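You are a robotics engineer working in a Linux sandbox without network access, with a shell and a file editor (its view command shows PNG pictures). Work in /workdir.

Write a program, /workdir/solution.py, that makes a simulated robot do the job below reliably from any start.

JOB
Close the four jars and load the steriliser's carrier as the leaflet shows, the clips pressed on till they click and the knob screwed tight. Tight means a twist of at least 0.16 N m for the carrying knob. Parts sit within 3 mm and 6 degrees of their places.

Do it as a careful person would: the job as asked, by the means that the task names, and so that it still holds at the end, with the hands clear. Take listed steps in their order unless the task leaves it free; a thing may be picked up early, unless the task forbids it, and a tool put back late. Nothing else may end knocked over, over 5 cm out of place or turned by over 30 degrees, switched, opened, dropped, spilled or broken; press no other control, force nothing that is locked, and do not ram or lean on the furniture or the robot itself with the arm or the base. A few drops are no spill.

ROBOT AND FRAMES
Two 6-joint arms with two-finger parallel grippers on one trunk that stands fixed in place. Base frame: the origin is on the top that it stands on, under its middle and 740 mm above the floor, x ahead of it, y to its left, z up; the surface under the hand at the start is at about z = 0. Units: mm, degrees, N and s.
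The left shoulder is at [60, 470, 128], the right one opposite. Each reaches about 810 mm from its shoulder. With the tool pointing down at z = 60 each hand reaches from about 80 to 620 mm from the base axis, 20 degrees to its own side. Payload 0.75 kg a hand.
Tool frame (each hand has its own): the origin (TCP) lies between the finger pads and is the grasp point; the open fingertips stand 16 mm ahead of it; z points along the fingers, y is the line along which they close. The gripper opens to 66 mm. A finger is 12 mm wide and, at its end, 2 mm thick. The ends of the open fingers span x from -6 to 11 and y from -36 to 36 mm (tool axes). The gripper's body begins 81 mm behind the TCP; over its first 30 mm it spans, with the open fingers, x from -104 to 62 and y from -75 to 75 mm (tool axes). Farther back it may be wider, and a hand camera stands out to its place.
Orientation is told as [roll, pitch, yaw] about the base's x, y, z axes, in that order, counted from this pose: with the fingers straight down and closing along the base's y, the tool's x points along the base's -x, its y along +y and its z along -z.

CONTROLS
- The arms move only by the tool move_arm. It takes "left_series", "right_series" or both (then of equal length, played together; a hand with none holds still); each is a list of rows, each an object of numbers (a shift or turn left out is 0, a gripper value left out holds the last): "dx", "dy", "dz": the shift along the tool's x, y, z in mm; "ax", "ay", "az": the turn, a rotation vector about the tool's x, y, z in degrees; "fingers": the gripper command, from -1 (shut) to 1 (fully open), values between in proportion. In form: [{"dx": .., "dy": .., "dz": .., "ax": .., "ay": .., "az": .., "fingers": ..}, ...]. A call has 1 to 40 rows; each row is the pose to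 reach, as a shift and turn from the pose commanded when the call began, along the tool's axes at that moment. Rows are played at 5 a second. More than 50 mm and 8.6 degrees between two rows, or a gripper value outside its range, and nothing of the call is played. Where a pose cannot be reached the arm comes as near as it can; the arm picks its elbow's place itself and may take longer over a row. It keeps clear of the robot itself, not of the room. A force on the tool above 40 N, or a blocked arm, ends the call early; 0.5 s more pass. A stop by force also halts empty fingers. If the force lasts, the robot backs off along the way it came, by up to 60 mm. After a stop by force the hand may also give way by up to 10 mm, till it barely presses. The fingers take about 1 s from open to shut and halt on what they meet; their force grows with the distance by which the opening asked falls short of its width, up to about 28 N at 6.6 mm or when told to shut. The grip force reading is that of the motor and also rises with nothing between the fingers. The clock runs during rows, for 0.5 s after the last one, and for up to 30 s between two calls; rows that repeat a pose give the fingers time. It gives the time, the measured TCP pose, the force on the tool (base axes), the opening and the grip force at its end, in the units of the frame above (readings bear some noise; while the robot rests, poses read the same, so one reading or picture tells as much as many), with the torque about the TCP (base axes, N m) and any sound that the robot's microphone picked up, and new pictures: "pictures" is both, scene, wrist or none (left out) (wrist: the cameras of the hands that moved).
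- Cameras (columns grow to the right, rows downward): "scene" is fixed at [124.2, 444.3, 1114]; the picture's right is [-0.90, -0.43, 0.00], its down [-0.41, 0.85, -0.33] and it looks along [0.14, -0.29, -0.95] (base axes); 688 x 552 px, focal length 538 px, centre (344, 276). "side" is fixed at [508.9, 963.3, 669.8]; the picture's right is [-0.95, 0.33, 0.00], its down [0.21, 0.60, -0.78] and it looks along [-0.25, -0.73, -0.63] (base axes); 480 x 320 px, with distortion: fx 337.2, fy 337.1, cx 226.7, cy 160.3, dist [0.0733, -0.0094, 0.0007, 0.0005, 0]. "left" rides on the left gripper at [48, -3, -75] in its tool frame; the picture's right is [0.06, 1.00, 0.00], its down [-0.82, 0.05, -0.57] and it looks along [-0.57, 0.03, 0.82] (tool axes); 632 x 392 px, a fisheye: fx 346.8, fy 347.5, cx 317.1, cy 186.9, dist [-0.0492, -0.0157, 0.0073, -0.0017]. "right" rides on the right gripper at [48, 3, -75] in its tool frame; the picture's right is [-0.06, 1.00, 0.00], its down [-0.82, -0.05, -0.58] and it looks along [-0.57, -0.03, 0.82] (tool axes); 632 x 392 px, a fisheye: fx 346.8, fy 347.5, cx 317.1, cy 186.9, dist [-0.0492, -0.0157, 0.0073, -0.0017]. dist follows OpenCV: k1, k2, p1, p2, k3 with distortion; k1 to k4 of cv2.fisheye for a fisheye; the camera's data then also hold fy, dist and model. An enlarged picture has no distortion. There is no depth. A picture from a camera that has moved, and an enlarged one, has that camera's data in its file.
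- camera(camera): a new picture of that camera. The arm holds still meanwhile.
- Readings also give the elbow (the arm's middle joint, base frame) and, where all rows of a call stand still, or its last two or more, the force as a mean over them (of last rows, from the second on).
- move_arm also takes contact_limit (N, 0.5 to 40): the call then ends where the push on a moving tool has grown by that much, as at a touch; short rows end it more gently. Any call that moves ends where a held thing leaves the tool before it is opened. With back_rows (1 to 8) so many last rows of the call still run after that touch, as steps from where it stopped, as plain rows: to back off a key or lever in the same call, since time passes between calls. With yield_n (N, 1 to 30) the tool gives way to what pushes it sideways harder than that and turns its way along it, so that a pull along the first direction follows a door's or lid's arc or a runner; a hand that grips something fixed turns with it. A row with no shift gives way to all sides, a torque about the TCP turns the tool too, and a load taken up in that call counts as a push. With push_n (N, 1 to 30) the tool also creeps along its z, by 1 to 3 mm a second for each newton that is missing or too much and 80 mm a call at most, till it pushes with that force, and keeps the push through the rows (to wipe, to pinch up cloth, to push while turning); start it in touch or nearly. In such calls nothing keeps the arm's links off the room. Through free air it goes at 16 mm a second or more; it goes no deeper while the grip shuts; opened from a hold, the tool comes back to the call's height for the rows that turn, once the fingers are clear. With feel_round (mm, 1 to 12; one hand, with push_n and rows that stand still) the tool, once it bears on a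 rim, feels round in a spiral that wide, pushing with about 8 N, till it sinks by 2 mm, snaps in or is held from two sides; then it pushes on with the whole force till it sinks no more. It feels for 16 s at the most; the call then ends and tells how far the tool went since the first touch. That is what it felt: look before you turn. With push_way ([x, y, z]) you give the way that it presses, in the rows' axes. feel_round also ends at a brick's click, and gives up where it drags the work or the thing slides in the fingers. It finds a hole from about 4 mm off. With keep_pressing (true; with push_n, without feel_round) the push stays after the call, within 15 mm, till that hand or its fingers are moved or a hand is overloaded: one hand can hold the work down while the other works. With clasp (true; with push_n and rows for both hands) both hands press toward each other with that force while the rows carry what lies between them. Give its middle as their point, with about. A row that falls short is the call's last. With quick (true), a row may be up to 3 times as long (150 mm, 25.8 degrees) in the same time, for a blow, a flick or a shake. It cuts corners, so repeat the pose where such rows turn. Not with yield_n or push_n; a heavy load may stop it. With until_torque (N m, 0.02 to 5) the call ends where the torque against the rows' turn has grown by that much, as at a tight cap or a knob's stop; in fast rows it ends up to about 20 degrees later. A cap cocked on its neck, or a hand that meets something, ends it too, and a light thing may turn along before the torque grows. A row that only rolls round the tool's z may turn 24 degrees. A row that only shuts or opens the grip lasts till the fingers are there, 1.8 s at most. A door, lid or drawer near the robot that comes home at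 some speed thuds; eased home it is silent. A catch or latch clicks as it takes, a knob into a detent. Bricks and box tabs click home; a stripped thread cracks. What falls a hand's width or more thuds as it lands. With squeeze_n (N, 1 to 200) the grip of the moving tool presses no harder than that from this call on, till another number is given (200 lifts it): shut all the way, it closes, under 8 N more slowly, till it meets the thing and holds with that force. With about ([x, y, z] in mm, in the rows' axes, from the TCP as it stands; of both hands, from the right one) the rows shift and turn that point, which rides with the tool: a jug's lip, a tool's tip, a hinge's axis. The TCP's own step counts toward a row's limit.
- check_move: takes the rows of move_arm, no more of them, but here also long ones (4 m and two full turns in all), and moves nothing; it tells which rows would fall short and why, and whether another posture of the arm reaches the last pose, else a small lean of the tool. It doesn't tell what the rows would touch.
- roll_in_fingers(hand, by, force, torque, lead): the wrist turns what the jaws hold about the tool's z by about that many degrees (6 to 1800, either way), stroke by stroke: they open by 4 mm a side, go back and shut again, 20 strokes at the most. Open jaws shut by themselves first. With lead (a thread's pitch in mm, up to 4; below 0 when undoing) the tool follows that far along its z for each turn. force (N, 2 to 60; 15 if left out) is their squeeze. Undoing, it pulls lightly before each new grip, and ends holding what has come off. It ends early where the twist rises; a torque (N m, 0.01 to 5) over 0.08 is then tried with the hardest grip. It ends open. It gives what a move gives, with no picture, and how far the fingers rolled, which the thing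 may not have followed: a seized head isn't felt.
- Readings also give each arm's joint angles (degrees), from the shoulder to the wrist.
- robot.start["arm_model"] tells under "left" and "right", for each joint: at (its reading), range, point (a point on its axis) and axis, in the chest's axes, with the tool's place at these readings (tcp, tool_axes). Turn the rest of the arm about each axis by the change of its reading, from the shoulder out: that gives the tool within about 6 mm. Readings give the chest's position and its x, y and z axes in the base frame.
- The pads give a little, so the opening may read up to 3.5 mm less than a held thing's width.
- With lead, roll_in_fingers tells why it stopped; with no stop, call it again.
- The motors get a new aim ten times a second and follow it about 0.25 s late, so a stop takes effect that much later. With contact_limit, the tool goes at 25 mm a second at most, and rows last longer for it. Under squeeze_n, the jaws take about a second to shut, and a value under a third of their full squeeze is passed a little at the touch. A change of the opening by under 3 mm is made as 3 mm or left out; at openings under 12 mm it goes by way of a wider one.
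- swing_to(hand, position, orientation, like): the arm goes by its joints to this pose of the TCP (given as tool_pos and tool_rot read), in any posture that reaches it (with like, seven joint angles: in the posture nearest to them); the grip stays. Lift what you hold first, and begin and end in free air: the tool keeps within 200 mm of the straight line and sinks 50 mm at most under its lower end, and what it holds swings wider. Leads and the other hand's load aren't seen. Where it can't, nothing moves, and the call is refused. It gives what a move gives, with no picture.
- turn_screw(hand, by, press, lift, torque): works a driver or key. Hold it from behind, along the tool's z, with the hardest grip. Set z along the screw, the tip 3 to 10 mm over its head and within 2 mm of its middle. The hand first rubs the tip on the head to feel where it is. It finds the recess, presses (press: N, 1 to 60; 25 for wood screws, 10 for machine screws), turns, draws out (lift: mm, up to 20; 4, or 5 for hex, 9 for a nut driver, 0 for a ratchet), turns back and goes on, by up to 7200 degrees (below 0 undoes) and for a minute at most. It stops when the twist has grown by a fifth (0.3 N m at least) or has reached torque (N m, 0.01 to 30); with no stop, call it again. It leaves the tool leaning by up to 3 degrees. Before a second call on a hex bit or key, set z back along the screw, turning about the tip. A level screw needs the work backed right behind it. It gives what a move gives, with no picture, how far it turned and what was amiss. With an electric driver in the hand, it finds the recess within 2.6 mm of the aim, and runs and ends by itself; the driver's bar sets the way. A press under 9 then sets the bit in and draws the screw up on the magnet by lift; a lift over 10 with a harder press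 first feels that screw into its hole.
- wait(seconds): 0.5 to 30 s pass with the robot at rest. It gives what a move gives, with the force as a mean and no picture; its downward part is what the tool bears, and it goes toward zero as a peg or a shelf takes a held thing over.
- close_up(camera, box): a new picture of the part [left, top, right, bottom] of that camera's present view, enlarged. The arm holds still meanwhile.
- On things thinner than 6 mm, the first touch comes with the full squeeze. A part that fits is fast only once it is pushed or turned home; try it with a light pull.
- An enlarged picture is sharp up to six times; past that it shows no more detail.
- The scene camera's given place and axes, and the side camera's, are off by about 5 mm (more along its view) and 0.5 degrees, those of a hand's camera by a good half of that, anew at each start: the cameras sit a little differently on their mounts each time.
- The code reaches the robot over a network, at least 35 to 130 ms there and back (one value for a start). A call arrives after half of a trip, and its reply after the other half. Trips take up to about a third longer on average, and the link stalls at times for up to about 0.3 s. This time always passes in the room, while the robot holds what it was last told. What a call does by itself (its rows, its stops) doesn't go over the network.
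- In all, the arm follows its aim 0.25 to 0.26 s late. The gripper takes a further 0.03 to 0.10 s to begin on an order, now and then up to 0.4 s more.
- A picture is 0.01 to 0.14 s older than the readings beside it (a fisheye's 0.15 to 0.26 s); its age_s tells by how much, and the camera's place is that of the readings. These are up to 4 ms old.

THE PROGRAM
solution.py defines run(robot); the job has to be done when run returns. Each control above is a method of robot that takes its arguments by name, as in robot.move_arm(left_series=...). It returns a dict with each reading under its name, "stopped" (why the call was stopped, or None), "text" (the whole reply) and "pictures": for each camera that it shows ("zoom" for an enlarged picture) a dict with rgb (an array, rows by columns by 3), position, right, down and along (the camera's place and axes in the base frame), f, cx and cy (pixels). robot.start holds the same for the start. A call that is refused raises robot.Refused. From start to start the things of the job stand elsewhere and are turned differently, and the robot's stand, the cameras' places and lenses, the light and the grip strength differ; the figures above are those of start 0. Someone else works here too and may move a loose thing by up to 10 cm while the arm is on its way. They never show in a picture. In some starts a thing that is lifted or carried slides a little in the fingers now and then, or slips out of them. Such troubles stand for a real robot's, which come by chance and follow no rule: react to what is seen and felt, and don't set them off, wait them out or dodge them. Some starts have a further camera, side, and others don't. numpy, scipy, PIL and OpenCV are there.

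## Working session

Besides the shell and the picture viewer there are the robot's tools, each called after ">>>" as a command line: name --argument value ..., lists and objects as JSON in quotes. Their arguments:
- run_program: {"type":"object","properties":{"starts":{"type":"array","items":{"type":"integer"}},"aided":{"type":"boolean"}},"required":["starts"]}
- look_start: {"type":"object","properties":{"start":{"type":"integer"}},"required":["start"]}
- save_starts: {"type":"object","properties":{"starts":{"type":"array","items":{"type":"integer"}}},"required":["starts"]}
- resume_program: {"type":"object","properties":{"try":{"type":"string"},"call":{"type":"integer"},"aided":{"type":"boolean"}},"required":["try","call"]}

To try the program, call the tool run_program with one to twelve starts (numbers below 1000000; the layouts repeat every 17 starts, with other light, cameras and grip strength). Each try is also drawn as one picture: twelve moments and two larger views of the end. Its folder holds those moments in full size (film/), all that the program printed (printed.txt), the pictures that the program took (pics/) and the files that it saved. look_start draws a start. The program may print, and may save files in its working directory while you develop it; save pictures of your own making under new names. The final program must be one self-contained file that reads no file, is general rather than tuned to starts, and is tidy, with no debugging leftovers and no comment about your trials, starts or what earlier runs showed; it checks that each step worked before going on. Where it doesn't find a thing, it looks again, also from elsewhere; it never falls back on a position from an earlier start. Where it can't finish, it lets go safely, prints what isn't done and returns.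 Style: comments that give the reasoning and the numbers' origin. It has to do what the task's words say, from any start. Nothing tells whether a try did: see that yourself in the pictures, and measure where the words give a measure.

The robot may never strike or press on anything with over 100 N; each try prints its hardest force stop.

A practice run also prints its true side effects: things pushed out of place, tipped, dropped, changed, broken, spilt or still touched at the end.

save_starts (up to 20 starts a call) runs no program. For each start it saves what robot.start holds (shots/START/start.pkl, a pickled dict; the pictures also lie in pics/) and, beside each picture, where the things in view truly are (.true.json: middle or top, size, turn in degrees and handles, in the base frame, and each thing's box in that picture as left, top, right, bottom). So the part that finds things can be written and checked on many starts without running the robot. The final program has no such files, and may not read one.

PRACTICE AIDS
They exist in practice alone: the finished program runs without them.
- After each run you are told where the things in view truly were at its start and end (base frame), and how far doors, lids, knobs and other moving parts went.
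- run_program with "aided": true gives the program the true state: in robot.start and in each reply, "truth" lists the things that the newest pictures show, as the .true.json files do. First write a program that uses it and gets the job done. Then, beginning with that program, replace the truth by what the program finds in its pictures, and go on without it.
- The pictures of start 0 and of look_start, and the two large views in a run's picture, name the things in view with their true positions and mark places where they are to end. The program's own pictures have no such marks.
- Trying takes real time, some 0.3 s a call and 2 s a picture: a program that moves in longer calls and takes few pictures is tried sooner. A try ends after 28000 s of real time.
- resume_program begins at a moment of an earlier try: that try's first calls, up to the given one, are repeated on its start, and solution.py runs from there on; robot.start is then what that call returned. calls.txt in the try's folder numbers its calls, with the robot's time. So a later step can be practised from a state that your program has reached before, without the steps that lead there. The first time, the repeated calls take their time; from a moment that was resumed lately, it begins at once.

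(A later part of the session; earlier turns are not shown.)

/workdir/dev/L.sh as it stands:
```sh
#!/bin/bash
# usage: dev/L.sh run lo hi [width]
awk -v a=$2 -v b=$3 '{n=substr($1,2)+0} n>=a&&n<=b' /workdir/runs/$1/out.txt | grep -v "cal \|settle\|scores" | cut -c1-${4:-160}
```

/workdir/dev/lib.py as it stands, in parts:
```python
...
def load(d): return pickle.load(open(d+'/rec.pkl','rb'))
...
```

>>> run_program --starts '[306,307,308,309,310,311,312,313,314,315,316,317]' --aided true

```text
start 306: the program ran to its end; ended at 2031 s after 1273 calls; force stops 0; side effects: none; picture: runs/050_start306/film.png
truly, at the start (base frame, mm): jar carrier middle [374.0, 45.0, 74.0], turned -92.0 degrees; cherry jar middle [193.0, 301.0, 41.0], turned -99.0 degrees; rubber seal middle [223.0, -137.0, 18.0], turned 178.0 degrees; glass lid middle [552.0, 182.0, 9.0], turned 3.0 degrees; bean jar middle [488.0, 333.0, 41.0], turned 152.0 degrees; rubber seal middle [220.0, -221.0, 18.0], turned 178.0 degrees; glass lid middle [178.0, 41.0, 9.0], turned 155.0 degrees; mirabelle jar middle [474.0, 588.0, 41.0], turned 169.0 degrees; rubber seal middle [217.0, -305.0, 18.0], turned 178.0 degrees; glass lid middle [425.0, 451.0, 9.0], turned 24.0 degrees; damson jar middle [554.0, 74.0, 41.0], turned 128.0 degrees; rubber seal middle [214.0, -389.0, 18.0], turned 178.0 degrees; glass lid middle [209.0, 419.0, 9.0], turned 134.0 degrees; preserving thermometer middle [573.0, -156.0, 98.0], turned -92.0 degrees; spring clip middle [649.0, -237.0, 7.0], turned 86.0 degrees; spring clip middle [551.0, -19.0, 7.0], turned -44.0 degrees
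truly, at the end (base frame, mm): jar carrier middle [374.0, 46.0, 74.0], turned -92.0 degrees; cherry jar middle [422.0, 91.0, 53.0], turned -28.0 degrees; rubber seal middle [426.0, 94.0, 92.0], turned 43.0 degrees; glass lid middle [327.0, 0.0, 95.0], turned -74.0 degrees; bean jar middle [419.0, -4.0, 53.0], turned -48.0 degrees; rubber seal middle [331.0, 91.0, 92.0], turned -47.0 degrees; glass lid middle [419.0, -4.0, 95.0], turned 95.0 degrees; mirabelle jar middle [328.0, 94.0, 53.0], turned 111.0 degrees; rubber seal middle [422.0, -8.0, 92.0], turned -48.0 degrees; glass lid middle [328.0, 94.0, 95.0], turned -22.0 degrees; damson jar middle [326.0, 0.0, 53.0], turned -152.0 degrees; rubber seal middle [330.0, 3.0, 92.0], turned 43.0 degrees; glass lid middle [422.0, 90.0, 95.0], turned 116.0 degrees; preserving thermometer middle [463.0, 42.0, 104.0], turned -96.0 degrees; spring clip middle [422.0, 91.0, 99.0], turned -92.0 degrees; spring clip middle [328.0, 94.0, 99.0], turned -92.0 degrees
Trouble: the left arm was stopped: stopped in row 4 (left hand): the held thing left the tool; the commanded pose is now the measured one
Trouble: the cherry jar is not where it was
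Trouble: the damson jar is not where it was
Trouble: the left hand has met something
The jars are closed and the carrier is loaded.

start 307: the program ran to its end; ended at 1813 s after 1137 calls; force stops 0; side effects: none; picture: runs/050_start307/film.png
truly, at the start (base frame, mm): jar carrier middle [189.0, 20.0, 74.0], turned 168.0 degrees; cherry jar middle [491.0, 249.0, 41.0], turned 135.0 degrees; rubber seal middle [246.0, -193.0, 18.0], turned 180.0 degrees; glass lid middle [432.0, 152.0, 9.0], turned 85.0 degrees; bean jar middle [441.0, 21.0, 41.0], turned -140.0 degrees; rubber seal middle [246.0, -277.0, 18.0], turned 180.0 degrees; glass lid middle [45.0, 261.0, 9.0], turned -31.0 degrees; mirabelle jar middle [262.0, 522.0, 41.0], turned -23.0 degrees; rubber seal middle [245.0, -361.0, 18.0], turned 180.0 degrees; glass lid middle [184.0, 273.0, 9.0], turned 97.0 degrees; damson jar middle [480.0, 412.0, 41.0], turned 40.0 degrees; rubber seal middle [245.0, -445.0, 18.0], turned 180.0 degrees; glass lid middle [347.0, 314.0, 9.0], turned -41.0 degrees; preserving thermometer middle [568.0, -118.0, 98.0], turned -87.0 degrees; spring clip middle [77.0, -177.0, 7.0], turned -4.0 degrees; spring clip middle [454.0, -484.0, 7.0], turned 175.0 degrees
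truly, at the end (base frame, mm): jar carrier middle [189.0, 20.0, 74.0], turned 168.0 degrees; cherry jar middle [226.0, -35.0, 53.0], turned 79.0 degrees; rubber seal middle [240.0, 52.0, 92.0], turned -147.0 degrees; glass lid middle [226.0, -35.0, 95.0], turned 58.0 degrees; bean jar middle [133.0, -16.0, 53.0], turned -102.0 degrees; rubber seal middle [156.0, 71.0, 92.0], turned -57.0 degrees; glass lid middle [244.0, 55.0, 95.0], turned -55.0 degrees; mirabelle jar middle [244.0, 55.0, 53.0], turned -153.0 degrees; rubber seal middle [229.0, -39.0, 92.0], turned -57.0 degrees; glass lid middle [133.0, -17.0, 95.0], turned 56.0 degrees; damson jar middle [152.0, 75.0, 53.0], turned -29.0 degrees; rubber seal middle [128.0, -19.0, 92.0], turned -149.0 degrees; glass lid middle [153.0, 74.0, 95.0], turned -81.0 degrees; preserving thermometer middle [170.0, -65.0, 104.0], turned 79.0 degrees; spring clip middle [226.0, -35.0, 99.0], turned -12.0 degrees; spring clip middle [152.0, 75.0, 99.0], turned 168.0 degrees
Trouble: the clip sits askew
The jars are closed and the carrier is loaded.

start 308: the program ran to its end; ended at 1807 s after 938 calls; force stops 0; side effects: none; picture: runs/050_start308/film.png
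truly, at the start (base frame, mm): jar carrier middle [395.0, -51.0, 74.0], turned -89.0 degrees; cherry jar middle [403.0, 212.0, 41.0], turned -27.0 degrees; rubber seal middle [283.0, -239.0, 18.0], turned -180.0 degrees; glass lid middle [330.0, 115.0, 9.0], turned 75.0 degrees; bean jar middle [203.0, -9.0, 41.0], turned 116.0 degrees; rubber seal middle [284.0, -323.0, 18.0], turned -180.0 degrees; glass lid middle [172.0, 246.0, 9.0], turned -145.0 degrees; mirabelle jar middle [400.0, 389.0, 41.0], turned -34.0 degrees; rubber seal middle [284.0, -407.0, 18.0], turned -180.0 degrees; glass lid middle [527.0, 275.0, 9.0], turned -50.0 degrees; damson jar middle [267.0, 240.0, 41.0], turned 66.0 degrees; rubber seal middle [285.0, -491.0, 18.0], turned -180.0 degrees; glass lid middle [208.0, 424.0, 9.0], turned 13.0 degrees; preserving thermometer middle [509.0, -226.0, 98.0], turned -105.0 degrees; spring clip middle [581.0, -42.0, 7.0], turned -123.0 degrees; spring clip middle [387.0, -320.0, 7.0], turned 153.0 degrees
truly, at the end (base frame, mm): jar carrier middle [345.0, -34.0, 74.0], turned -101.0 degrees; cherry jar middle [400.0, 2.0, 53.0], turned 96.0 degrees; rubber seal middle [295.0, -69.0, 95.0], turned 33.0 degrees; glass lid middle [330.0, 115.0, 9.0], turned 75.0 degrees; bean jar middle [382.0, -90.0, 53.0], turned 130.0 degrees; rubber seal middle [284.0, -72.0, 92.0], turned 179.0 degrees; glass lid middle [172.0, 246.0, 9.0], turned -145.0 degrees; mirabelle jar middle [308.0, 21.0, 53.0], turned -87.0 degrees; rubber seal middle [385.0, -94.0, 92.0], turned -55.0 degrees; glass lid middle [527.0, 275.0, 9.0], turned -50.0 degrees; damson jar middle [290.0, -73.0, 53.0], turned 66.0 degrees; rubber seal middle [310.0, 16.0, 92.0], turned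 -56.0 degrees; glass lid middle [208.0, 424.0, 9.0], turned 13.0 degrees; preserving thermometer middle [509.0, -226.0, 98.0], turned -105.0 degrees; spring clip middle [581.0, -42.0, 7.0], turned -123.0 degrees; spring clip middle [387.0, -320.0, 7.0], turned 153.0 degrees
Trouble: the left arm is held up
Trouble: the seal is not where it was
Trouble: the damson jar is not where it was
Trouble: the damson jar is not where it was
Trouble: the damson jar is not where it was
Gave up: no seal is to be found
Not done: seal not in place (1); lid not in place (4); clip not in place (4); knob not in place (1); thermometer not in place (1); knob not tight

start 309: the program ran to its end; ended at 1994 s after 1203 calls; force stops 0; side effects: none; picture: runs/050_start309/film.png
truly, at the start (base frame, mm): jar carrier middle [347.0, 91.0, 74.0], turned -88.0 degrees; cherry jar middle [232.0, 567.0, 41.0], turned 160.0 degrees; rubber seal middle [232.0, -103.0, 18.0], turned 170.0 degrees; glass lid middle [458.0, 374.0, 9.0], turned -13.0 degrees; bean jar middle [138.0, 280.0, 41.0], turned 84.0 degrees; rubber seal middle [218.0, -186.0, 18.0], turned 170.0 degrees; glass lid middle [432.0, 288.0, 9.0], turned -95.0 degrees; mirabelle jar middle [365.0, 589.0, 41.0], turned 24.0 degrees; rubber seal middle [203.0, -269.0, 18.0], turned 170.0 degrees; glass lid middle [309.0, 258.0, 9.0], turned 96.0 degrees; damson jar middle [409.0, 491.0, 41.0], turned 161.0 degrees; rubber seal middle [189.0, -352.0, 18.0], turned 170.0 degrees; glass lid middle [239.0, 391.0, 9.0], turned -2.0 degrees; preserving thermometer middle [491.0, -96.0, 98.0], turned -92.0 degrees; spring clip middle [192.0, 0.0, 7.0], turned -108.0 degrees; spring clip middle [618.0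, 1.0, 7.0], turned -87.0 degrees
truly, at the end (base frame, mm): jar carrier middle [347.0, 91.0, 74.0], turned -88.0 degrees; cherry jar middle [393.0, 139.0, 53.0], turned 26.0 degrees; rubber seal middle [398.0, 142.0, 92.0], turned 46.0 degrees; glass lid middle [394.0, 138.0, 95.0], turned 4.0 degrees; bean jar middle [395.0, 46.0, 53.0], turned 92.0 degrees; rubber seal middle [307.0, 46.0, 92.0], turned 46.0 degrees; glass lid middle [299.0, 136.0, 95.0], turned -125.0 degrees; mirabelle jar middle [299.0, 135.0, 53.0], turned -51.0 degrees; rubber seal middle [398.0, 43.0, 92.0], turned -43.0 degrees; glass lid middle [303.0, 41.0, 95.0], turned 52.0 degrees; damson jar middle [303.0, 42.0, 53.0], turned 58.0 degrees; rubber seal middle [303.0, 132.0, 92.0], turned -43.0 degrees; glass lid middle [395.0, 46.0, 95.0], turned -29.0 degrees; preserving thermometer middle [435.0, 95.0, 104.0], turned -146.0 degrees; spring clip middle [395.0, 46.0, 99.0], turned 92.0 degrees; spring clip middle [393.0, 139.0, 99.0], turned -89.0 degrees
Trouble: the clip hangs askew
Trouble: the left hand has met something
Trouble: the thermometer is not where it was
The jars are closed and the carrier is loaded.

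start 310: the program ran to its end; ended at 1836 s after 1123 calls; force stops 0; side effects: none; picture: runs/050_start310/film.png
truly, at the start (base frame, mm): jar carrier middle [372.0, 97.0, 74.0], turned -96.0 degrees; cherry jar middle [141.0, 320.0, 41.0], turned -96.0 degrees; rubber seal middle [301.0, -118.0, 18.0], turned -179.0 degrees; glass lid middle [186.0, 31.0, 9.0], turned -58.0 degrees; bean jar middle [453.0, 310.0, 41.0], turned -170.0 degrees; rubber seal middle [302.0, -202.0, 18.0], turned -179.0 degrees; glass lid middle [326.0, 317.0, 9.0], turned -81.0 degrees; mirabelle jar middle [471.0, 407.0, 41.0], turned 145.0 degrees; rubber seal middle [303.0, -286.0, 18.0], turned -179.0 degrees; glass lid middle [222.0, 476.0, 9.0], turned -133.0 degrees; damson jar middle [642.0, -10.0, 41.0], turned -17.0 degrees; rubber seal middle [304.0, -370.0, 18.0], turned -179.0 degrees; glass lid middle [350.0, 433.0, 9.0], turned -136.0 degrees; preserving thermometer middle [610.0, -116.0, 98.0], turned -108.0 degrees; spring clip middle [203.0, -296.0, 7.0], turned 111.0 degrees; spring clip middle [493.0, -152.0, 7.0], turned 17.0 degrees
truly, at the end (base frame, mm): jar carrier middle [372.0, 97.0, 74.0], turned -96.0 degrees; cherry jar middle [424.0, 138.0, 53.0], turned -30.0 degrees; rubber seal middle [428.0, 141.0, 92.0], turned 37.0 degrees; glass lid middle [330.0, 148.0, 95.0], turned -34.0 degrees; bean jar middle [413.0, 47.0, 53.0], turned 129.0 degrees; rubber seal middle [333.0, 144.0, 92.0], turned -52.0 degrees; glass lid middle [321.0, 56.0, 95.0], turned -149.0 degrees; mirabelle jar middle [330.0, 148.0, 53.0], turned 96.0 degrees; rubber seal middle [417.0, 44.0, 92.0], turned -51.0 degrees; glass lid middle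 [414.0, 48.0, 95.0], turned 129.0 degrees; damson jar middle [321.0, 57.0, 53.0], turned -158.0 degrees; rubber seal middle [326.0, 60.0, 92.0], turned 36.0 degrees; glass lid middle [424.0, 138.0, 95.0], turned -126.0 degrees; preserving thermometer middle [460.0, 88.0, 104.0], turned -69.0 degrees; spring clip middle [424.0, 138.0, 99.0], turned -97.0 degrees; spring clip middle [413.0, 47.0, 99.0], turned -96.0 degrees
The jars are closed and the carrier is loaded.

start 311: the program ran to its end; ended at 2229 s after 1328 calls; force stops 0; side effects: none; picture: runs/050_start311/film.png
truly, at the start (base frame, mm): jar carrier middle [368.0, 65.0, 74.0], turned -84.0 degrees; cherry jar middle [150.0, 674.0, 25.0], turned 165.0 degrees; rubber seal middle [281.0, -137.0, 18.0], turned 179.0 degrees; glass lid middle [620.0, 37.0, 9.0], turned 156.0 degrees; bean jar middle [351.0, 425.0, 41.0], turned -17.0 degrees; rubber seal middle [279.0, -221.0, 18.0], turned 179.0 degrees; glass lid middle [319.0, 269.0, 9.0], turned 84.0 degrees; mirabelle jar middle [422.0, 273.0, 41.0], turned -107.0 degrees; rubber seal middle [278.0, -305.0, 18.0], turned 179.0 degrees; glass lid middle [462.0, 365.0, 9.0], turned 61.0 degrees; damson jar middle [222.0, 353.0, 41.0], turned -132.0 degrees; rubber seal middle [276.0, -389.0, 18.0], turned 179.0 degrees; glass lid middle [461.0, 597.0, 9.0], turned -166.0 degrees; preserving thermometer middle [548.0, -176.0, 98.0], turned -104.0 degrees; spring clip middle [605.0, -64.0, 7.0], turned 58.0 degrees; spring clip middle [412.0, -146.0, 7.0], turned -123.0 degrees
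truly, at the end (base frame, mm): jar carrier middle [368.0, 65.0, 74.0], turned -84.0 degrees; cherry jar middle [409.0, 116.0, 53.0], turned -179.0 degrees; rubber seal middle [413.0, 120.0, 92.0], turned 51.0 degrees; glass lid middle [418.0, 25.0, 95.0], turned 70.0 degrees; bean jar middle [419.0, 25.0, 53.0], turned -133.0 degrees; rubber seal middle [328.0, 18.0, 92.0], turned 51.0 degrees; glass lid middle [326.0, 14.0, 95.0], turned 32.0 degrees; mirabelle jar middle [316.0, 106.0, 53.0], turned -137.0 degrees; rubber seal middle [423.0, 22.0, 92.0], turned -37.0 degrees; glass lid middle [316.0, 105.0, 95.0], turned 21.0 degrees; damson jar middle [326.0, 14.0, 53.0], turned 161.0 degrees; rubber seal middle [320.0, 103.0, 92.0], turned -40.0 degrees; glass lid middle [410.0, 116.0, 95.0], turned -174.0 degrees; preserving thermometer middle [456.0, 74.0, 104.0], turned 7.0 degrees; spring clip middle [316.0, 106.0, 99.0], turned 94.0 degrees; spring clip middle [326.0, 14.0, 99.0], turned 96.0 degrees
Trouble: the clip hangs askew
Trouble: the clip sits askew
The jars are closed and the carrier is loaded.

start 312: the program ran to its end; ended at 1851 s after 1100 calls; force stops 0; side effects: none; picture: runs/050_start312/film.png
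truly, at the start (base frame, mm): jar carrier middle [345.0, 53.0, 74.0], turned -91.0 degrees; cherry jar middle [299.0, 354.0, 41.0], turned -152.0 degrees; rubber seal middle [213.0, -152.0, 18.0], turned 179.0 degrees; glass lid middle [371.0, 255.0, 9.0], turned -108.0 degrees; bean jar middle [549.0, 52.0, 41.0], turned -37.0 degrees; rubber seal middle [211.0, -235.0, 18.0], turned 179.0 degrees; glass lid middle [56.0, 232.0, 9.0], turned 67.0 degrees; mirabelle jar middle [440.0, 543.0, 41.0], turned 118.0 degrees; rubber seal middle [209.0, -319.0, 18.0], turned 179.0 degrees; glass lid middle [397.0, 444.0, 9.0], turned 46.0 degrees; damson jar middle [174.0, 166.0, 41.0], turned 165.0 degrees; rubber seal middle [207.0, -403.0, 18.0], turned 179.0 degrees; glass lid middle [302.0, 503.0, 9.0], turned -166.0 degrees; preserving thermometer middle [591.0, -75.0, 98.0], turned -104.0 degrees; spring clip middle [165.0, -36.0, 7.0], turned 128.0 degrees; spring clip middle [378.0, -176.0, 7.0], turned 5.0 degrees
truly, at the end (base frame, mm): jar carrier middle [343.0, 53.0, 74.0], turned -90.0 degrees; cherry jar middle [389.0, 99.0, 53.0], turned -120.0 degrees; rubber seal middle [394.0, 102.0, 92.0], turned 45.0 degrees; glass lid middle [298.0, 100.0, 95.0], turned -125.0 degrees; bean jar middle [390.0, 6.0, 53.0], turned -14.0 degrees; rubber seal middle [301.0, 96.0, 92.0], turned -46.0 degrees; glass lid middle [297.0, 5.0, 95.0], turned 67.0 degrees; mirabelle jar middle [297.0, 99.0, 53.0], turned 64.0 degrees; rubber seal middle [394.0, 1.0, 92.0], turned -44.0 degrees; glass lid middle [390.0, 98.0, 95.0], turned 46.0 degrees; damson jar middle [297.0, 5.0, 53.0], turned 132.0 degrees; rubber seal middle [300.0, 9.0, 92.0], turned 45.0 degrees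; glass lid middle [391.0, 5.0, 95.0], turned 12.0 degrees; preserving thermometer middle [432.0, 52.0, 104.0], turned -80.0 degrees; spring clip middle [297.0, 99.0, 99.0], turned 89.0 degrees; spring clip middle [390.0, 6.0, 99.0], turned 90.0 degrees
Trouble: the left arm was stopped: stopped in row 5 (left hand): the held thing left the tool; the commanded pose is now the measured one
Trouble: the mirabelle jar is not where it was
Trouble: the clip lies otherwise than was planned for
The jars are closed and the carrier is loaded.

start 313: the program ran to its end; ended at 2183 s after 1124 calls; force stops 0; side effects: none; picture: runs/050_start313/film.png
truly, at the start (base frame, mm): jar carrier middle [410.0, 13.0, 74.0], turned -92.0 degrees; cherry jar middle [451.0, 220.0, 41.0], turned -63.0 degrees; rubber seal middle [272.0, -196.0, 18.0], turned 180.0 degrees; glass lid middle [345.0, 289.0, 9.0], turned -140.0 degrees; bean jar middle [441.0, 322.0, 41.0], turned -76.0 degrees; rubber seal middle [272.0, -280.0, 18.0], turned 180.0 degrees; glass lid middle [187.0, 123.0, 9.0], turned -138.0 degrees; mirabelle jar middle [465.0, 499.0, 41.0], turned -134.0 degrees; rubber seal middle [271.0, -364.0, 18.0], turned 180.0 degrees; glass lid middle [207.0, 214.0, 9.0], turned 3.0 degrees; damson jar middle [594.0, 17.0, 41.0], turned 108.0 degrees; rubber seal middle [270.0, -448.0, 18.0], turned 180.0 degrees; glass lid middle [340.0, 182.0, 9.0], turned 79.0 degrees; preserving thermometer middle [618.0, -138.0, 98.0], turned -91.0 degrees; spring clip middle [698.0, -325.0, 7.0], turned -66.0 degrees; spring clip middle [179.0, 20.0, 7.0], turned -126.0 degrees
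truly, at the end (base frame, mm): jar carrier middle [410.0, 13.0, 74.0], turned -92.0 degrees; cherry jar middle [459.0, 58.0, 53.0], turned -161.0 degrees; rubber seal middle [365.0, -28.0, 93.0], turned 41.0 degrees; glass lid middle [345.0, 289.0, 9.0], turned -140.0 degrees; bean jar middle [455.0, -36.0, 53.0], turned -96.0 degrees; rubber seal middle [366.0, 57.0, 92.0], turned -48.0 degrees; glass lid middle [187.0, 123.0, 9.0], turned -138.0 degrees; mirabelle jar middle [363.0, 61.0, 53.0], turned 165.0 degrees; rubber seal middle [459.0, -40.0, 92.0], turned -46.0 degrees; glass lid middle [207.0, 214.0, 9.0], turned 3.0 degrees; damson jar middle [361.0, -31.0, 53.0], turned 145.0 degrees; rubber seal middle [422.0, 48.0, 95.0], turned 40.0 degrees; glass lid middle [340.0, 182.0, 9.0], turned 79.0 degrees; preserving thermometer middle [618.0, -138.0, 98.0], turned -91.0 degrees; spring clip middle [698.0, -325.0, 7.0], turned -66.0 degrees; spring clip middle [179.0, 20.0, 7.0], turned -126.0 degrees
Trouble: the left arm was stopped: stopped in row 5 (left hand): the held thing left the tool; the commanded pose is now the measured one
Trouble: the bean jar is not where it was
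Trouble: the right arm was stopped: stopped in row 11 (right hand): the held thing left the tool; the commanded pose is now the measured one
Trouble: the seal is not where it was
Trouble: the left arm was stopped: stopped in row 4 (left hand): the held thing left the tool; the commanded pose is now the measured one
Trouble: the seal is not where it was
Trouble: the seal lies otherwise than was planned for
Trouble: the seal hangs askew
Trouble: the seal is not held as it should be
Trouble: the seal is not where it was
Gave up: no seal is to be found
Not done: seal not in place (1); lid not in place (4); clip not in place (4); knob not in place (1); thermometer not in place (1); knob not tight

start 314: the program ran to its end; ended at 2100 s after 1294 calls; force stops 1, the hardest at 101 N; side effects: none; picture: runs/050_start314/film.png
truly, at the start (base frame, mm): jar carrier middle [383.0, 57.0, 74.0], turned -91.0 degrees; cherry jar middle [469.0, 520.0, 41.0], turned -86.0 degrees; rubber seal middle [276.0, -128.0, 18.0], turned -175.0 degrees; glass lid middle [412.0, 399.0, 9.0], turned -86.0 degrees; bean jar middle [423.0, 282.0, 41.0], turned 55.0 degrees; rubber seal middle [284.0, -211.0, 18.0], turned -175.0 degrees; glass lid middle [518.0, 291.0, 9.0], turned 82.0 degrees; mirabelle jar middle [449.0, 602.0, 41.0], turned 95.0 degrees; rubber seal middle [292.0, -295.0, 18.0], turned -175.0 degrees; glass lid middle [200.0, 119.0, 9.0], turned 47.0 degrees; damson jar middle [206.0, 286.0, 41.0], turned -2.0 degrees; rubber seal middle [300.0, -379.0, 18.0], turned -175.0 degrees; glass lid middle [317.0, 529.0, 9.0], turned 64.0 degrees; preserving thermometer middle [554.0, -121.0, 98.0], turned -90.0 degrees; spring clip middle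 [433.0, -124.0, 7.0], turned 35.0 degrees; spring clip middle [154.0, -23.0, 7.0], turned -81.0 degrees
truly, at the end (base frame, mm): jar carrier middle [382.0, 57.0, 74.0], turned -91.0 degrees; cherry jar middle [428.0, 103.0, 53.0], turned -88.0 degrees; rubber seal middle [340.0, 99.0, 92.0], turned -45.0 degrees; glass lid middle [337.0, 103.0, 95.0], turned -118.0 degrees; bean jar middle [428.0, 10.0, 53.0], turned -53.0 degrees; rubber seal middle [339.0, 13.0, 92.0], turned 45.0 degrees; glass lid middle [429.0, 102.0, 95.0], turned 96.0 degrees; mirabelle jar middle [337.0, 104.0, 53.0], turned 3.0 degrees; rubber seal middle [432.0, 6.0, 92.0], turned -46.0 degrees; glass lid middle [336.0, 10.0, 95.0], turned 20.0 degrees; damson jar middle [336.0, 10.0, 53.0], turned -62.0 degrees; rubber seal middle [433.0, 106.0, 92.0], turned 44.0 degrees; glass lid middle [429.0, 10.0, 95.0], turned -116.0 degrees; preserving thermometer middle [471.0, 56.0, 104.0], turned -2.0 degrees; spring clip middle [428.0, 10.0, 99.0], turned -91.0 degrees; spring clip middle [337.0, 104.0, 99.0], turned 89.0 degrees
Trouble: the seal is not held as it should be
Trouble: the clip sits askew
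Trouble: the clip sits askew
Trouble: the knob does not go in
The jars are closed and the carrier is loaded.

start 315: the program ran to its end; ended at 2092 s after 1287 calls; force stops 0; side effects: none; picture: runs/050_start315/film.png
truly, at the start (base frame, mm): jar carrier middle [390.0, 50.0, 74.0], turned -90.0 degrees; cherry jar middle [424.0, 514.0, 41.0], turned -162.0 degrees; rubber seal middle [197.0, -13.0, 18.0], turned 176.0 degrees; glass lid middle [312.0, 224.0, 9.0], turned -161.0 degrees; bean jar middle [148.0, 192.0, 41.0], turned -8.0 degrees; rubber seal middle [191.0, -97.0, 18.0], turned 176.0 degrees; glass lid middle [514.0, 219.0, 9.0], turned -99.0 degrees; mirabelle jar middle [518.0, 327.0, 41.0], turned 26.0 degrees; rubber seal middle [186.0, -181.0, 18.0], turned 176.0 degrees; glass lid middle [206.0, 99.0, 9.0], turned -119.0 degrees; damson jar middle [361.0, 337.0, 41.0], turned -62.0 degrees; rubber seal middle [180.0, -265.0, 18.0], turned 176.0 degrees; glass lid middle [526.0, 462.0, 9.0], turned 52.0 degrees; preserving thermometer middle [555.0, -121.0, 98.0], turned -101.0 degrees; spring clip middle [618.0, 49.0, 7.0], turned -179.0 degrees; spring clip middle [644.0, -17.0, 7.0], turned 5.0 degrees
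truly, at the end (base frame, mm): jar carrier middle [387.0, -33.0, 74.0], turned -90.0 degrees; cherry jar middle [433.0, 15.0, 53.0], turned -70.0 degrees; rubber seal middle [437.0, 19.0, 92.0], turned 46.0 degrees; glass lid middle [342.0, -81.0, 95.0], turned 35.0 degrees; bean jar middle [434.0, -81.0, 53.0], turned 17.0 degrees; rubber seal middle [345.0, -76.0, 92.0], turned 42.0 degrees; glass lid middle [433.0, 15.0, 95.0], turned -111.0 degrees; mirabelle jar middle [339.0, 13.0, 53.0], turned -17.0 degrees; rubber seal middle [344.0, 9.0, 92.0], turned -44.0 degrees; glass lid middle [435.0, -80.0, 95.0], turned -105.0 degrees; damson jar middle [341.0, -80.0, 53.0], turned -77.0 degrees; rubber seal middle [438.0, -85.0, 92.0], turned -45.0 degrees; glass lid middle [340.0, 13.0, 95.0], turned -8.0 degrees; preserving thermometer middle [475.0, -32.0, 104.0], turned -87.0 degrees; spring clip middle [341.0, -80.0, 99.0], turned 90.0 degrees; spring clip middle [434.0, -81.0, 99.0], turned -90.0 degrees
Trouble: the left camera's views of the carrier do not agree
Trouble: the bean jar hangs askew
Trouble: the left arm was stopped: stopped in row 5 (left hand): the held thing left the tool; the commanded pose is now the measured one
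Trouble: the damson jar is not where it was
Trouble: the clip sits askew
The jars are closed and the carrier is loaded.

start 316: the program ran to its end; ended at 2250 s after 1076 calls; force stops 1, the hardest at 119 N; side effects: none; picture: runs/050_start316/film.png
truly, at the start (base frame, mm): jar carrier middle [340.0, 0.0, 74.0], turned -90.0 degrees; cherry jar middle [364.0, 402.0, 41.0], turned 56.0 degrees; rubber seal middle [243.0, -190.0, 18.0], turned 178.0 degrees; glass lid middle [162.0, 120.0, 9.0], turned 128.0 degrees; bean jar middle [141.0, 217.0, 41.0], turned 41.0 degrees; rubber seal middle [241.0, -274.0, 18.0], turned 178.0 degrees; glass lid middle [308.0, 555.0, 9.0], turned 176.0 degrees; mirabelle jar middle [479.0, 512.0, 41.0], turned 149.0 degrees; rubber seal middle [238.0, -358.0, 18.0], turned 178.0 degrees; glass lid middle [415.0, 209.0, 9.0], turned -156.0 degrees; damson jar middle [514.0, -41.0, 41.0], turned -107.0 degrees; rubber seal middle [236.0, -442.0, 18.0], turned 178.0 degrees; glass lid middle [162.0, 340.0, 9.0], turned 170.0 degrees; preserving thermometer middle [357.0, -196.0, 98.0], turned -107.0 degrees; spring clip middle [87.0, -129.0, 7.0], turned 161.0 degrees; spring clip middle [410.0, -314.0, 7.0], turned -117.0 degrees
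truly, at the end (base frame, mm): jar carrier middle [340.0, 0.0, 74.0], turned -90.0 degrees; cherry jar middle [386.0, 46.0, 53.0], turned -43.0 degrees; rubber seal middle [391.0, -50.0, 92.0], turned -45.0 degrees; glass lid middle [162.0, 120.0, 9.0], turned 128.0 degrees; bean jar middle [387.0, -47.0, 53.0], turned -117.0 degrees; rubber seal middle [235.0, -276.0, 18.0], turned 180.0 degrees; glass lid middle [308.0, 555.0, 9.0], turned 176.0 degrees; mirabelle jar middle [293.0, 48.0, 53.0], turned 71.0 degrees; rubber seal middle [380.0, -438.0, 80.0], turned 180.0 degrees; glass lid middle [415.0, 209.0, 9.0], turned -156.0 degrees; damson jar middle [385.0, -438.0, 41.0], turned -15.0 degrees; rubber seal middle [296.0, 43.0, 92.0], turned -45.0 degrees; glass lid middle [162.0, 340.0, 9.0], turned 170.0 degrees; preserving thermometer middle [357.0, -196.0, 98.0], turned -106.0 degrees; spring clip middle [87.0, -129.0, 7.0], turned 161.0 degrees; spring clip middle [410.0, -314.0, 7.0], turned -117.0 degrees
Trouble: the right arm was stopped: stopped in row 3 (right hand): the force on the tool passed its limit at 119 N (the readings are from after the stop); the commanded pose is now the measured one
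Trouble: the seal is not where it was
Trouble: the damson jar is not where it was
Trouble: the damson jar is not where it was
Trouble: the damson jar is not where it was
Trouble: the damson jar lies otherwise than was planned for
Trouble: the damson jar hangs askew
Trouble: the damson jar is not where it was
Trouble: the damson jar is not where it was
Gave up: no damson jar is to be found
Not done: damson jar not in place (1); seal not in place (2); lid not in place (4); clip not in place (4); knob not in place (1); thermometer not in place (1); knob not tight

start 317: the program ran to its end; ended at 2079 s after 1256 calls; force stops 0; side effects: none; picture: runs/050_start317/film.png
truly, at the start (base frame, mm): jar carrier middle [390.0, -50.0, 74.0], turned -90.0 degrees; cherry jar middle [284.0, 204.0, 41.0], turned 57.0 degrees; rubber seal middle [195.0, -242.0, 18.0], turned -169.0 degrees; glass lid middle [187.0, -109.0, 9.0], turned 163.0 degrees; bean jar middle [325.0, 102.0, 41.0], turned -92.0 degrees; rubber seal middle [211.0, -325.0, 18.0], turned -169.0 degrees; glass lid middle [351.0, 435.0, 9.0], turned -137.0 degrees; mirabelle jar middle [207.0, 348.0, 41.0], turned -136.0 degrees; rubber seal middle [227.0, -407.0, 18.0], turned -169.0 degrees; glass lid middle [428.0, 152.0, 9.0], turned -131.0 degrees; damson jar middle [446.0, 255.0, 41.0], turned 152.0 degrees; rubber seal middle [243.0, -490.0, 18.0], turned -169.0 degrees; glass lid middle [159.0, 46.0, 9.0], turned 54.0 degrees; preserving thermometer middle [581.0, -211.0, 98.0], turned -120.0 degrees; spring clip middle [627.0, -89.0, 7.0], turned 13.0 degrees; spring clip middle [615.0, -319.0, 7.0], turned -162.0 degrees
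truly, at the end (base frame, mm): jar carrier middle [339.0, -66.0, 74.0], turned -92.0 degrees; cherry jar middle [388.0, -21.0, 53.0], turned -168.0 degrees; rubber seal middle [297.0, -20.0, 92.0], turned -47.0 degrees; glass lid middle [384.0, -114.0, 95.0], turned 122.0 degrees; bean jar middle [385.0, -113.0, 53.0], turned -44.0 degrees; rubber seal middle [389.0, -117.0, 92.0], turned -48.0 degrees; glass lid middle [293.0, -16.0, 95.0], turned 159.0 degrees; mirabelle jar middle [293.0, -17.0, 53.0], turned -164.0 degrees; rubber seal middle [392.0, -17.0, 92.0], turned 44.0 degrees; glass lid middle [387.0, -21.0, 95.0], turned 2.0 degrees; damson jar middle [291.0, -111.0, 53.0], turned 44.0 degrees; rubber seal middle [296.0, -107.0, 92.0], turned 42.0 degrees; glass lid middle [292.0, -110.0, 95.0], turned 22.0 degrees; preserving thermometer middle [427.0, -68.0, 104.0], turned 27.0 degrees; spring clip middle [385.0, -113.0, 99.0], turned -93.0 degrees; spring clip middle [291.0, -111.0, 99.0], turned 89.0 degrees
Trouble: the right camera's views of the carrier do not agree
Trouble: the right arm was stopped: stopped in row 7 (right hand): the held thing left the tool; the commanded pose is now the measured one
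Trouble: the lid is not where it was
The jars are closed and the carrier is loaded.
```

```bash
cd /workdir; for s in 314 316; do python3 - $s <<'E'
import sys
exec(open('dev/lib.py').read())
st,calls,S=load('runs/050_start'+sys.argv[1])
for i,(n,k,r) in enumerate(calls):
    if isinstance(r,dict) and r.get('stopped') and 'force' in r['stopped']: print(sys.argv[1],i+1,n,r['stopped'][:120])
E
done; grep -n TROUBLE runs/050_start314/out.txt runs/050_start316/out.txt | cut -c1-330
```

```text
314 255 move_arm stopped in row 3 (left hand): the force on the tool changed by as much as was asked; the commanded pose now lies on the 
314 422 swing_to stopped (left hand): the force on the tool passed its limit at 101 N (the readings are from after the stop); the command
316 321 move_arm stopped in row 3 (right hand): the force on the tool passed its limit at 119 N (the readings are from after the stop); t
runs/050_start314/out.txt:198:[252] TROUBLE the seal is not held as it should be ['  File "solution.py", line 2231, in raise_load', '    ~~~~~~~~~~^^^^^^^^^^', '    raise Trouble(f"the {self.thing.kind.name} is not held as it should be")']
runs/050_start314/out.txt:459:[697] TROUBLE the clip sits askew ['  File "solution.py", line 2556, in mount', '    ~~~~~~~~~~~~~~~^^^^^^^^^^^^^^^^^^^^^^^^', '    raise Trouble("the clip sits askew")']
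runs/050_start314/out.txt:512:[779] TROUBLE the clip sits askew ['  File "solution.py", line 2556, in mount', '    ~~~~~~~~~~~~~~~^^^^^^^^^^^^^^^^^^^^^^^^', '    raise Trouble("the clip sits askew")']
runs/050_start314/out.txt:705:[1117] TROUBLE the knob does not go in ['    ~~~~~~~~~~^^^^^^^^^^^^^', '    tool = self.put_in(seat)', '    raise Trouble(f"the {seat.kind.name} does not go in")']
runs/050_start316/out.txt:235:[321] TROUBLE the right arm was stopped: stopped in row 3 (right hand): the force on the tool passed its limit at 119 N (the readings are from after the stop); the commanded pose is now the measured one ['  File "solution.py", line 2573, in press', '    ~~~~~~^^^^^^^^^^^^^^^^^^^^^^^^^^^^^^^^^^^^^^^^
runs/050_start316/out.txt:240:[329] TROUBLE the seal is not where it was ['  File "solution.py", line 2186, in look_at', '           ~~~~~~~~~~~~^^^^^^^^^^^^^^^^^^^^^^^^^^^^^', '    raise Lost(thing)']
runs/050_start316/out.txt:339:[514] TROUBLE the damson jar is not where it was ['  File "solution.py", line 2186, in look_at', '           ~~~~~~~~~~~~^^^^^^^^^^^^^^^^^^^^^^^^^^^^^', '    raise Lost(thing)']
runs/050_start316/out.txt:382:[599] TROUBLE the damson jar is not where it was ['  File "solution.py", line 2186, in look_at', '           ~~~~~~~~~~~~^^^^^^^^^^^^^^^^^^^^^^^^^^^^^', '    raise Lost(thing)']
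runs/050_start316/out.txt:396:[636] TROUBLE the damson jar is not where it was ['  File "solution.py", line 2186, in look_at', '           ~~~~~~~~~~~~^^^^^^^^^^^^^^^^^^^^^^^^^^^^^', '    raise Lost(thing)']
runs/050_start316/out.txt:407:[673] TROUBLE the damson jar lies otherwise than was planned for ['  File "solution.py", line 2475, in fetch', '    ~~~~~~~~~^^^^^^^^^^^^^^^^^^^^^^^^', '    raise Trouble(f"the {thing.kind.name} lies otherwise than was planned for")']
runs/050_start316/out.txt:432:[718] TROUBLE the damson jar hangs askew ['  File "solution.py", line 2231, in raise_load', '    ~~~~~~~~~~^^^^^^^^^^', '    raise Trouble(f"the {self.thing.kind.name} hangs askew")']
runs/050_start316/out.txt:450:[756] TROUBLE the damson jar is not where it was ['  File "solution.py", line 2186, in look_at', '           ~~~~~~~~~~~~^^^^^^^^^^^^^^^^^^^^^^^^^^^^^', '    raise Lost(thing)']
runs/050_start316/out.txt:460:[771] TROUBLE the damson jar is not where it was ['  File "solution.py", line 2186, in look_at', '           ~~~~~~~~~~~~^^^^^^^^^^^^^^^^^^^^^^^^^^^^^', '    raise Lost(thing)']
```

```bash
cd /workdir && cat > dev/tr.py <<'E'
# python3 dev/tr.py run side lo hi name x y [radius]: calls with the truth of things near (x,y)
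exec(open('dev/lib.py').read())
st,calls,S=load('runs/'+sys.argv[1]);side=sys.argv[2];names=sys.argv[5].split(',')
xy=np.array(sys.argv[6:8],float);R=float(sys.argv[8]) if len(sys.argv)>8 else 40
for i in range(int(sys.argv[3])-1,int(sys.argv[4])):
    n,k,r=calls[i]
    if not isinstance(r,dict) or side+'_tool_pos' not in r: print(i+1,n,r if not isinstance(r,dict) else '');continue
    rows=k.get(side+'_series')
    j=[(t['name'].split()[-1][:4],[int(c) for c in t['centre']],t.get('tilt')) for t in r.get('truth') or [] if any(m in t['name'] for m in names) and np.hypot(*(np.array(t['centre'][:2])-xy))<R]
    print(i+1,n[:5],len(rows) if rows else '','f%.0f'%(33*(rows[-1]['fingers']+1)) if rows and 'fingers' in rows[-1] else '',r[side+'_tool_pos'],r[side+'_tool_rot'],r[side+'_wrist_force'],r[side+'_grip_width'],(r['stopped'] or '')[:18],r.get('heard') or '',j)
E
dev/L.sh 050_start314 400 436 150; python3 dev/tr.py 050_start314 left 412 426 seal,jar 428 103 30
```

```text
[403] measure seal moved [ 0.39 -0.62 -1.32 -2.32  1.28  0.16] score 0.94 seen 0.95
[403] LET GO seal [0.51 0.52 1.68] 0.25537800685233947 2.6600613117805474
[403]    truth rubber seal [339.0, 101.0, 93.0] -45.0 3 [90.0, 97.0]
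[414] measure seal moved [ 0.3   0.78  0.08 -0.42 -0.21 -0.22] score 0.98 seen 0.98
[421]   press [ 0.71 -0.44  0.59] [1.9, -1.8, 8.2] None None
[422]   press [ 2.01  1.67 -0.25] [-2.7, 3.2, 0.2] stopped (left hand): the force on the tool passed its limit at 101 N (the readings are from after t
[422]   press [ 2.01  1.67 -0.25] [-2.7, 3.2, 0.2] stopped (left hand): the force on the tool passed its limit at 101 N (the readings are from after t
[427] measure seal moved [-0.74 -1.61 -1.25  2.44 -1.27  1.24] score 0.97 seen 0.97
[427] PRESSED [ 0.8  -0.37  0.51] 0.985394653076014 0.22803781757441843
[427]    truth rubber seal [339.0, 100.0, 92.0] -44.0 0 [90.0, 94.0]
[427] PLACED seal [ 0.8  -0.37  0.51] 0.985394653076014 0.22803781757441843 t 703.7
[427]    truth rubber seal [339.0, 100.0, 92.0] -44.0 0 [90.0, 94.0]
[427] plan [('right', 1, 10, [110.0, 80.0]), ('left', 0, 0, [442.0, 105.0])] 2.68
412 move_ 20  [307.2, 97.5, 150.7] [4.9, -15.6, 72.8] [-3.2, 7.5, -1.3] 65.9   [('jar', [430, 103, 53], 0)]
413 wait   [307.3, 97.4, 150.7] [4.8, -15.6, 72.8] [-3.3, 6.3, -1.5] 65.9   [('jar', [430, 103, 53], 0)]
414 close_up 
415 move_ 3 f50 [307.4, 97.3, 150.6] [4.8, -15.6, 72.8] [-0.3, 1.7, 0.1] 50.0   [('jar', [430, 103, 53], 0)]
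416 move_ 19  [336.4, 100.7, 129.5] [-1.4, -1.5, -27.3] [7.5, -11.0, 0.1] 50.0   [('jar', [430, 103, 53], 0)]
417 swing   [336.9, 100.6, 126.1] [-2.2, -1.4, -26.7] [-0.2, -0.4, 3.9] 50.0   [('jar', [430, 103, 53], 0)]
418 swing   [334.8, 98.9, 118.5] [-1.4, -1.4, -27.3] [0.2, -1.0, 4.4] 50.0   [('jar', [430, 103, 53], 0)]
419 swing   [336.9, 100.6, 125.8] [-2.1, -1.1, -26.5] [1.4, -2.9, -4.5] 50.0   [('jar', [430, 103, 53], 0)]
420 swing   [335.9, 99.7, 118.8] [-1.4, -1.4, -27.2] [0.0, -0.2, 4.6] 50.0   [('jar', [430, 103, 53], 0)]
421 swing   [336.4, 99.3, 111.4] [-1.5, -1.7, -27.3] [1.9, -1.8, 8.2] 50.0   [('jar', [430, 103, 53], 0)]
422 swing   [337.7, 101.3, 110.5] [-1.2, -1.5, -27.8] [-2.7, 3.2, 0.2] 50.0 stopped (left hand  [('jar', [430, 103, 53], 0)]
423 swing   [337.7, 101.4, 110.7] [-1.2, -1.5, -27.8] [4.0, -5.7, 2.3] 50.0   [('jar', [430, 103, 53], 0)]
424 move_ 4  [335.6, 99.9, 130.4] [-1.4, -1.4, -27.4] [0.4, -0.7, -5.0] 50.0   [('jar', [430, 103, 53], 0)]
425 move_ 19  [308.1, 90.8, 158.8] [5.0, -15.7, 73.1] [-6.6, 11.1, -3.8] 50.0   [('jar', [430, 103, 53], 0)]
426 wait   [308.1, 90.7, 158.9] [4.9, -15.7, 73.1] [-5.0, 9.8, -3.1] 50.0   [('jar', [430, 103, 53], 0)]
```

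```bash
cd /workdir && dev/L.sh 050_start316 295 330 150; python3 dev/tr.py 050_start316 right 306 328 seal,jar 293 -47 60
```

```text
[296] in hand seal [ 0.14 -0.46  0.03  0.02  0.01 -0.32] score 0.99 seen 0.45 open 8.8 slide [ 0.44 -0.26 -0.47  0.02 -0.04 -0.32]
[300] measure damson jar moved [-0.22 -0.04  0.35 -0.13  0.04  0.01] score 0.88 seen 0.45
[303] in hand seal [ 0.02  0.18  0.03 -0.03  0.02  0.15] score 0.99 seen 0.44 open 8.8 slide [ 0.46 -0.17 -0.43 -0.01 -0.02 -0.17]
[308]   down -1.5 [-0.13 -0.11  0.57] [2.7, 6.4, 9.3] None None
[313] measure seal moved [-0.14  0.33  0.17 -0.38  0.66  0.13] score 0.98 seen 0.89
[313] LET GO seal [0.13 0.42 1.08] 0.14320095043180459 0.8394744853216175
[313]    truth rubber seal [299.0, -43.0, 92.0] 45.0 0 [90.0, 94.0]
[318]   press [-0.    0.73  0.85] [2.4, 2.7, 10.3] None None
[319]   press [-0.03  0.79  0.37] [0.0, 1.1, 18.3] None None
[320]   press [-0.03  0.79  0.37] [3.6, 7.2, 30.6] None None
[321] TROUBLE the right arm was stopped: stopped in row 3 (right hand): the force on the tool passed its limit at 119 N (the readings are from after t
[321] STEP BACK
[323] plan [('right', 60, 0, [301.0, -50.0])] 1.7
[327] measure seal moved [-4.26 -4.34  0.2  -0.02  0.18  7.16] score 0.11 seen 0.80
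[329] measure seal moved [ 27.17  25.13  -2.48  -0.47   0.07 -15.49] score 0.16 seen 0.76
[329] TROUBLE the seal is not where it was ['  File "solution.py", line 2186, in look_at', '           ~~~~~~~~~~~~^^^^^^^^^^^^^^^^^^^^^^^^^^^^^', '  
[329] look_around [302.52 -48.5    0.  ] ['seal']
306 swing   [322.3, -16.8, 118.6] [-2.5, -0.8, 44.9] [0.2, -0.2, -5.4] 8.8   [('seal', [299, -43, 108], 1), ('jar', [294, -47, 53], 0)]
307 swing   [322.9, -17.6, 109.8] [-1.7, -0.4, 44.2] [0.2, 2.6, 4.2] 8.8   [('seal', [299, -43, 99], 1), ('jar', [294, -47, 53], 0)]
308 swing   [323.0, -17.5, 102.7] [-1.6, -0.4, 44.2] [2.7, 6.4, 9.3] 8.8   [('seal', [299, -43, 92], 0), ('jar', [294, -47, 53], 0)]
309 move_ 3 f23 [323.1, -17.5, 102.5] [-1.7, -0.5, 44.2] [3.5, 7.4, 2.9] 22.8   [('seal', [299, -43, 92], 0), ('jar', [294, -47, 53], 0)]
310 move_ 4  [323.0, -16.9, 131.6] [-1.6, -0.5, 44.1] [-1.0, -1.0, -5.2] 22.8   [('seal', [299, -43, 92], 0), ('jar', [294, -47, 53], 0)]
311 move_ 3  [295.5, -46.1, 166.6] [-1.8, -0.3, 44.2] [7.3, 13.5, 2.0] 22.8   [('seal', [299, -43, 92], 0), ('jar', [294, -47, 53], 0)]
312 wait   [295.4, -46.2, 166.7] [-1.8, -0.3, 44.2] [7.3, 13.0, 2.2] 22.8   [('seal', [299, -43, 92], 0), ('jar', [294, -47, 53], 0)]
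313 close_up 
314 move_ 3 f50 [295.0, -47.8, 167.0] [-2.0, 0.1, 44.2] [0.6, 1.6, -2.5] 49.8   [('seal', [299, -43, 92], 0), ('jar', [294, -47, 53], 0)]
315 move_ 12  [293.6, -39.2, 125.9] [-1.2, -8.8, 98.6] [7.0, 11.3, 0.5] 49.8   [('seal', [299, -43, 92], 0), ('jar', [294, -47, 53], 0)]
316 swing   [293.6, -39.4, 123.5] [-1.5, -8.4, 98.7] [1.7, 2.7, 4.2] 49.8   [('seal', [299, -43, 92], 0), ('jar', [294, -47, 53], 0)]
317 swing   [293.7, -39.1, 115.4] [-1.3, -8.5, 98.7] [2.0, 2.9, 3.2] 49.8   [('seal', [299, -43, 92], 0), ('jar', [294, -47, 53], 0)]
318 swing   [294.2, -39.0, 108.5] [-1.3, -8.8, 98.6] [2.4, 2.7, 10.3] 49.9   [('seal', [299, -42, 92], 0), ('jar', [294, -47, 53], 0)]
319 swing   [294.2, -39.0, 108.0] [-1.2, -9.0, 98.5] [0.0, 1.1, 18.3] 49.9   [('seal', [299, -42, 92], 0), ('jar', [294, -46, 53], 0)]
320 swing   [294.2, -39.0, 108.0] [-1.2, -9.0, 98.5] [3.6, 7.2, 30.6] 49.9   [('seal', [299, -42, 92], 0), ('jar', [294, -46, 53], 0)]
321 move_ 4  [294.4, -41.3, 103.6] [-0.8, -8.2, 98.5] [-1.6, -5.1, -3.6] 49.8 stopped in row 3 (  [('seal', [270, 2, 56], 73), ('jar', [288, -33, 49], 73)]
322 swing   [294.1, -41.1, 103.9] [-0.8, -8.3, 98.6] [1.2, 0.9, -0.8] 49.8   [('seal', [270, 2, 56], 73), ('jar', [288, -33, 49], 73)]
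323 move_ 4  [295.7, -45.5, 131.0] [-0.8, -8.1, 98.4] [-0.2, 0.3, -5.8] 49.8   [('seal', [270, 2, 56], 73), ('jar', [288, -33, 49], 73)]
324 move_ 3 f18 [296.8, -45.7, 133.5] [-1.2, -8.3, 98.2] [2.5, 4.0, -2.7] 18.8   [('seal', [270, 2, 56], 73), ('jar', [288, -33, 49], 73)]
325 move_ 9  [276.1, -60.9, 133.9] [0.3, 1.3, 134.4] [-5.3, -9.7, -3.1] 18.8   [('seal', [270, 2, 56], 73), ('jar', [288, -33, 49], 73)]
326 wait   [276.2, -60.8, 134.0] [0.3, 1.3, 134.5] [-5.1, -8.7, -3.4] 18.8   [('seal', [270, 2, 56], 73), ('jar', [288, -33, 49], 73)]
327 close_up 
328 wait   [276.2, -60.6, 134.1] [0.2, 1.3, 134.5] [-4.5, -8.5, -3.3] 18.8   [('seal', [270, 2, 56], 73), ('jar', [288, -33, 49], 73)]
```

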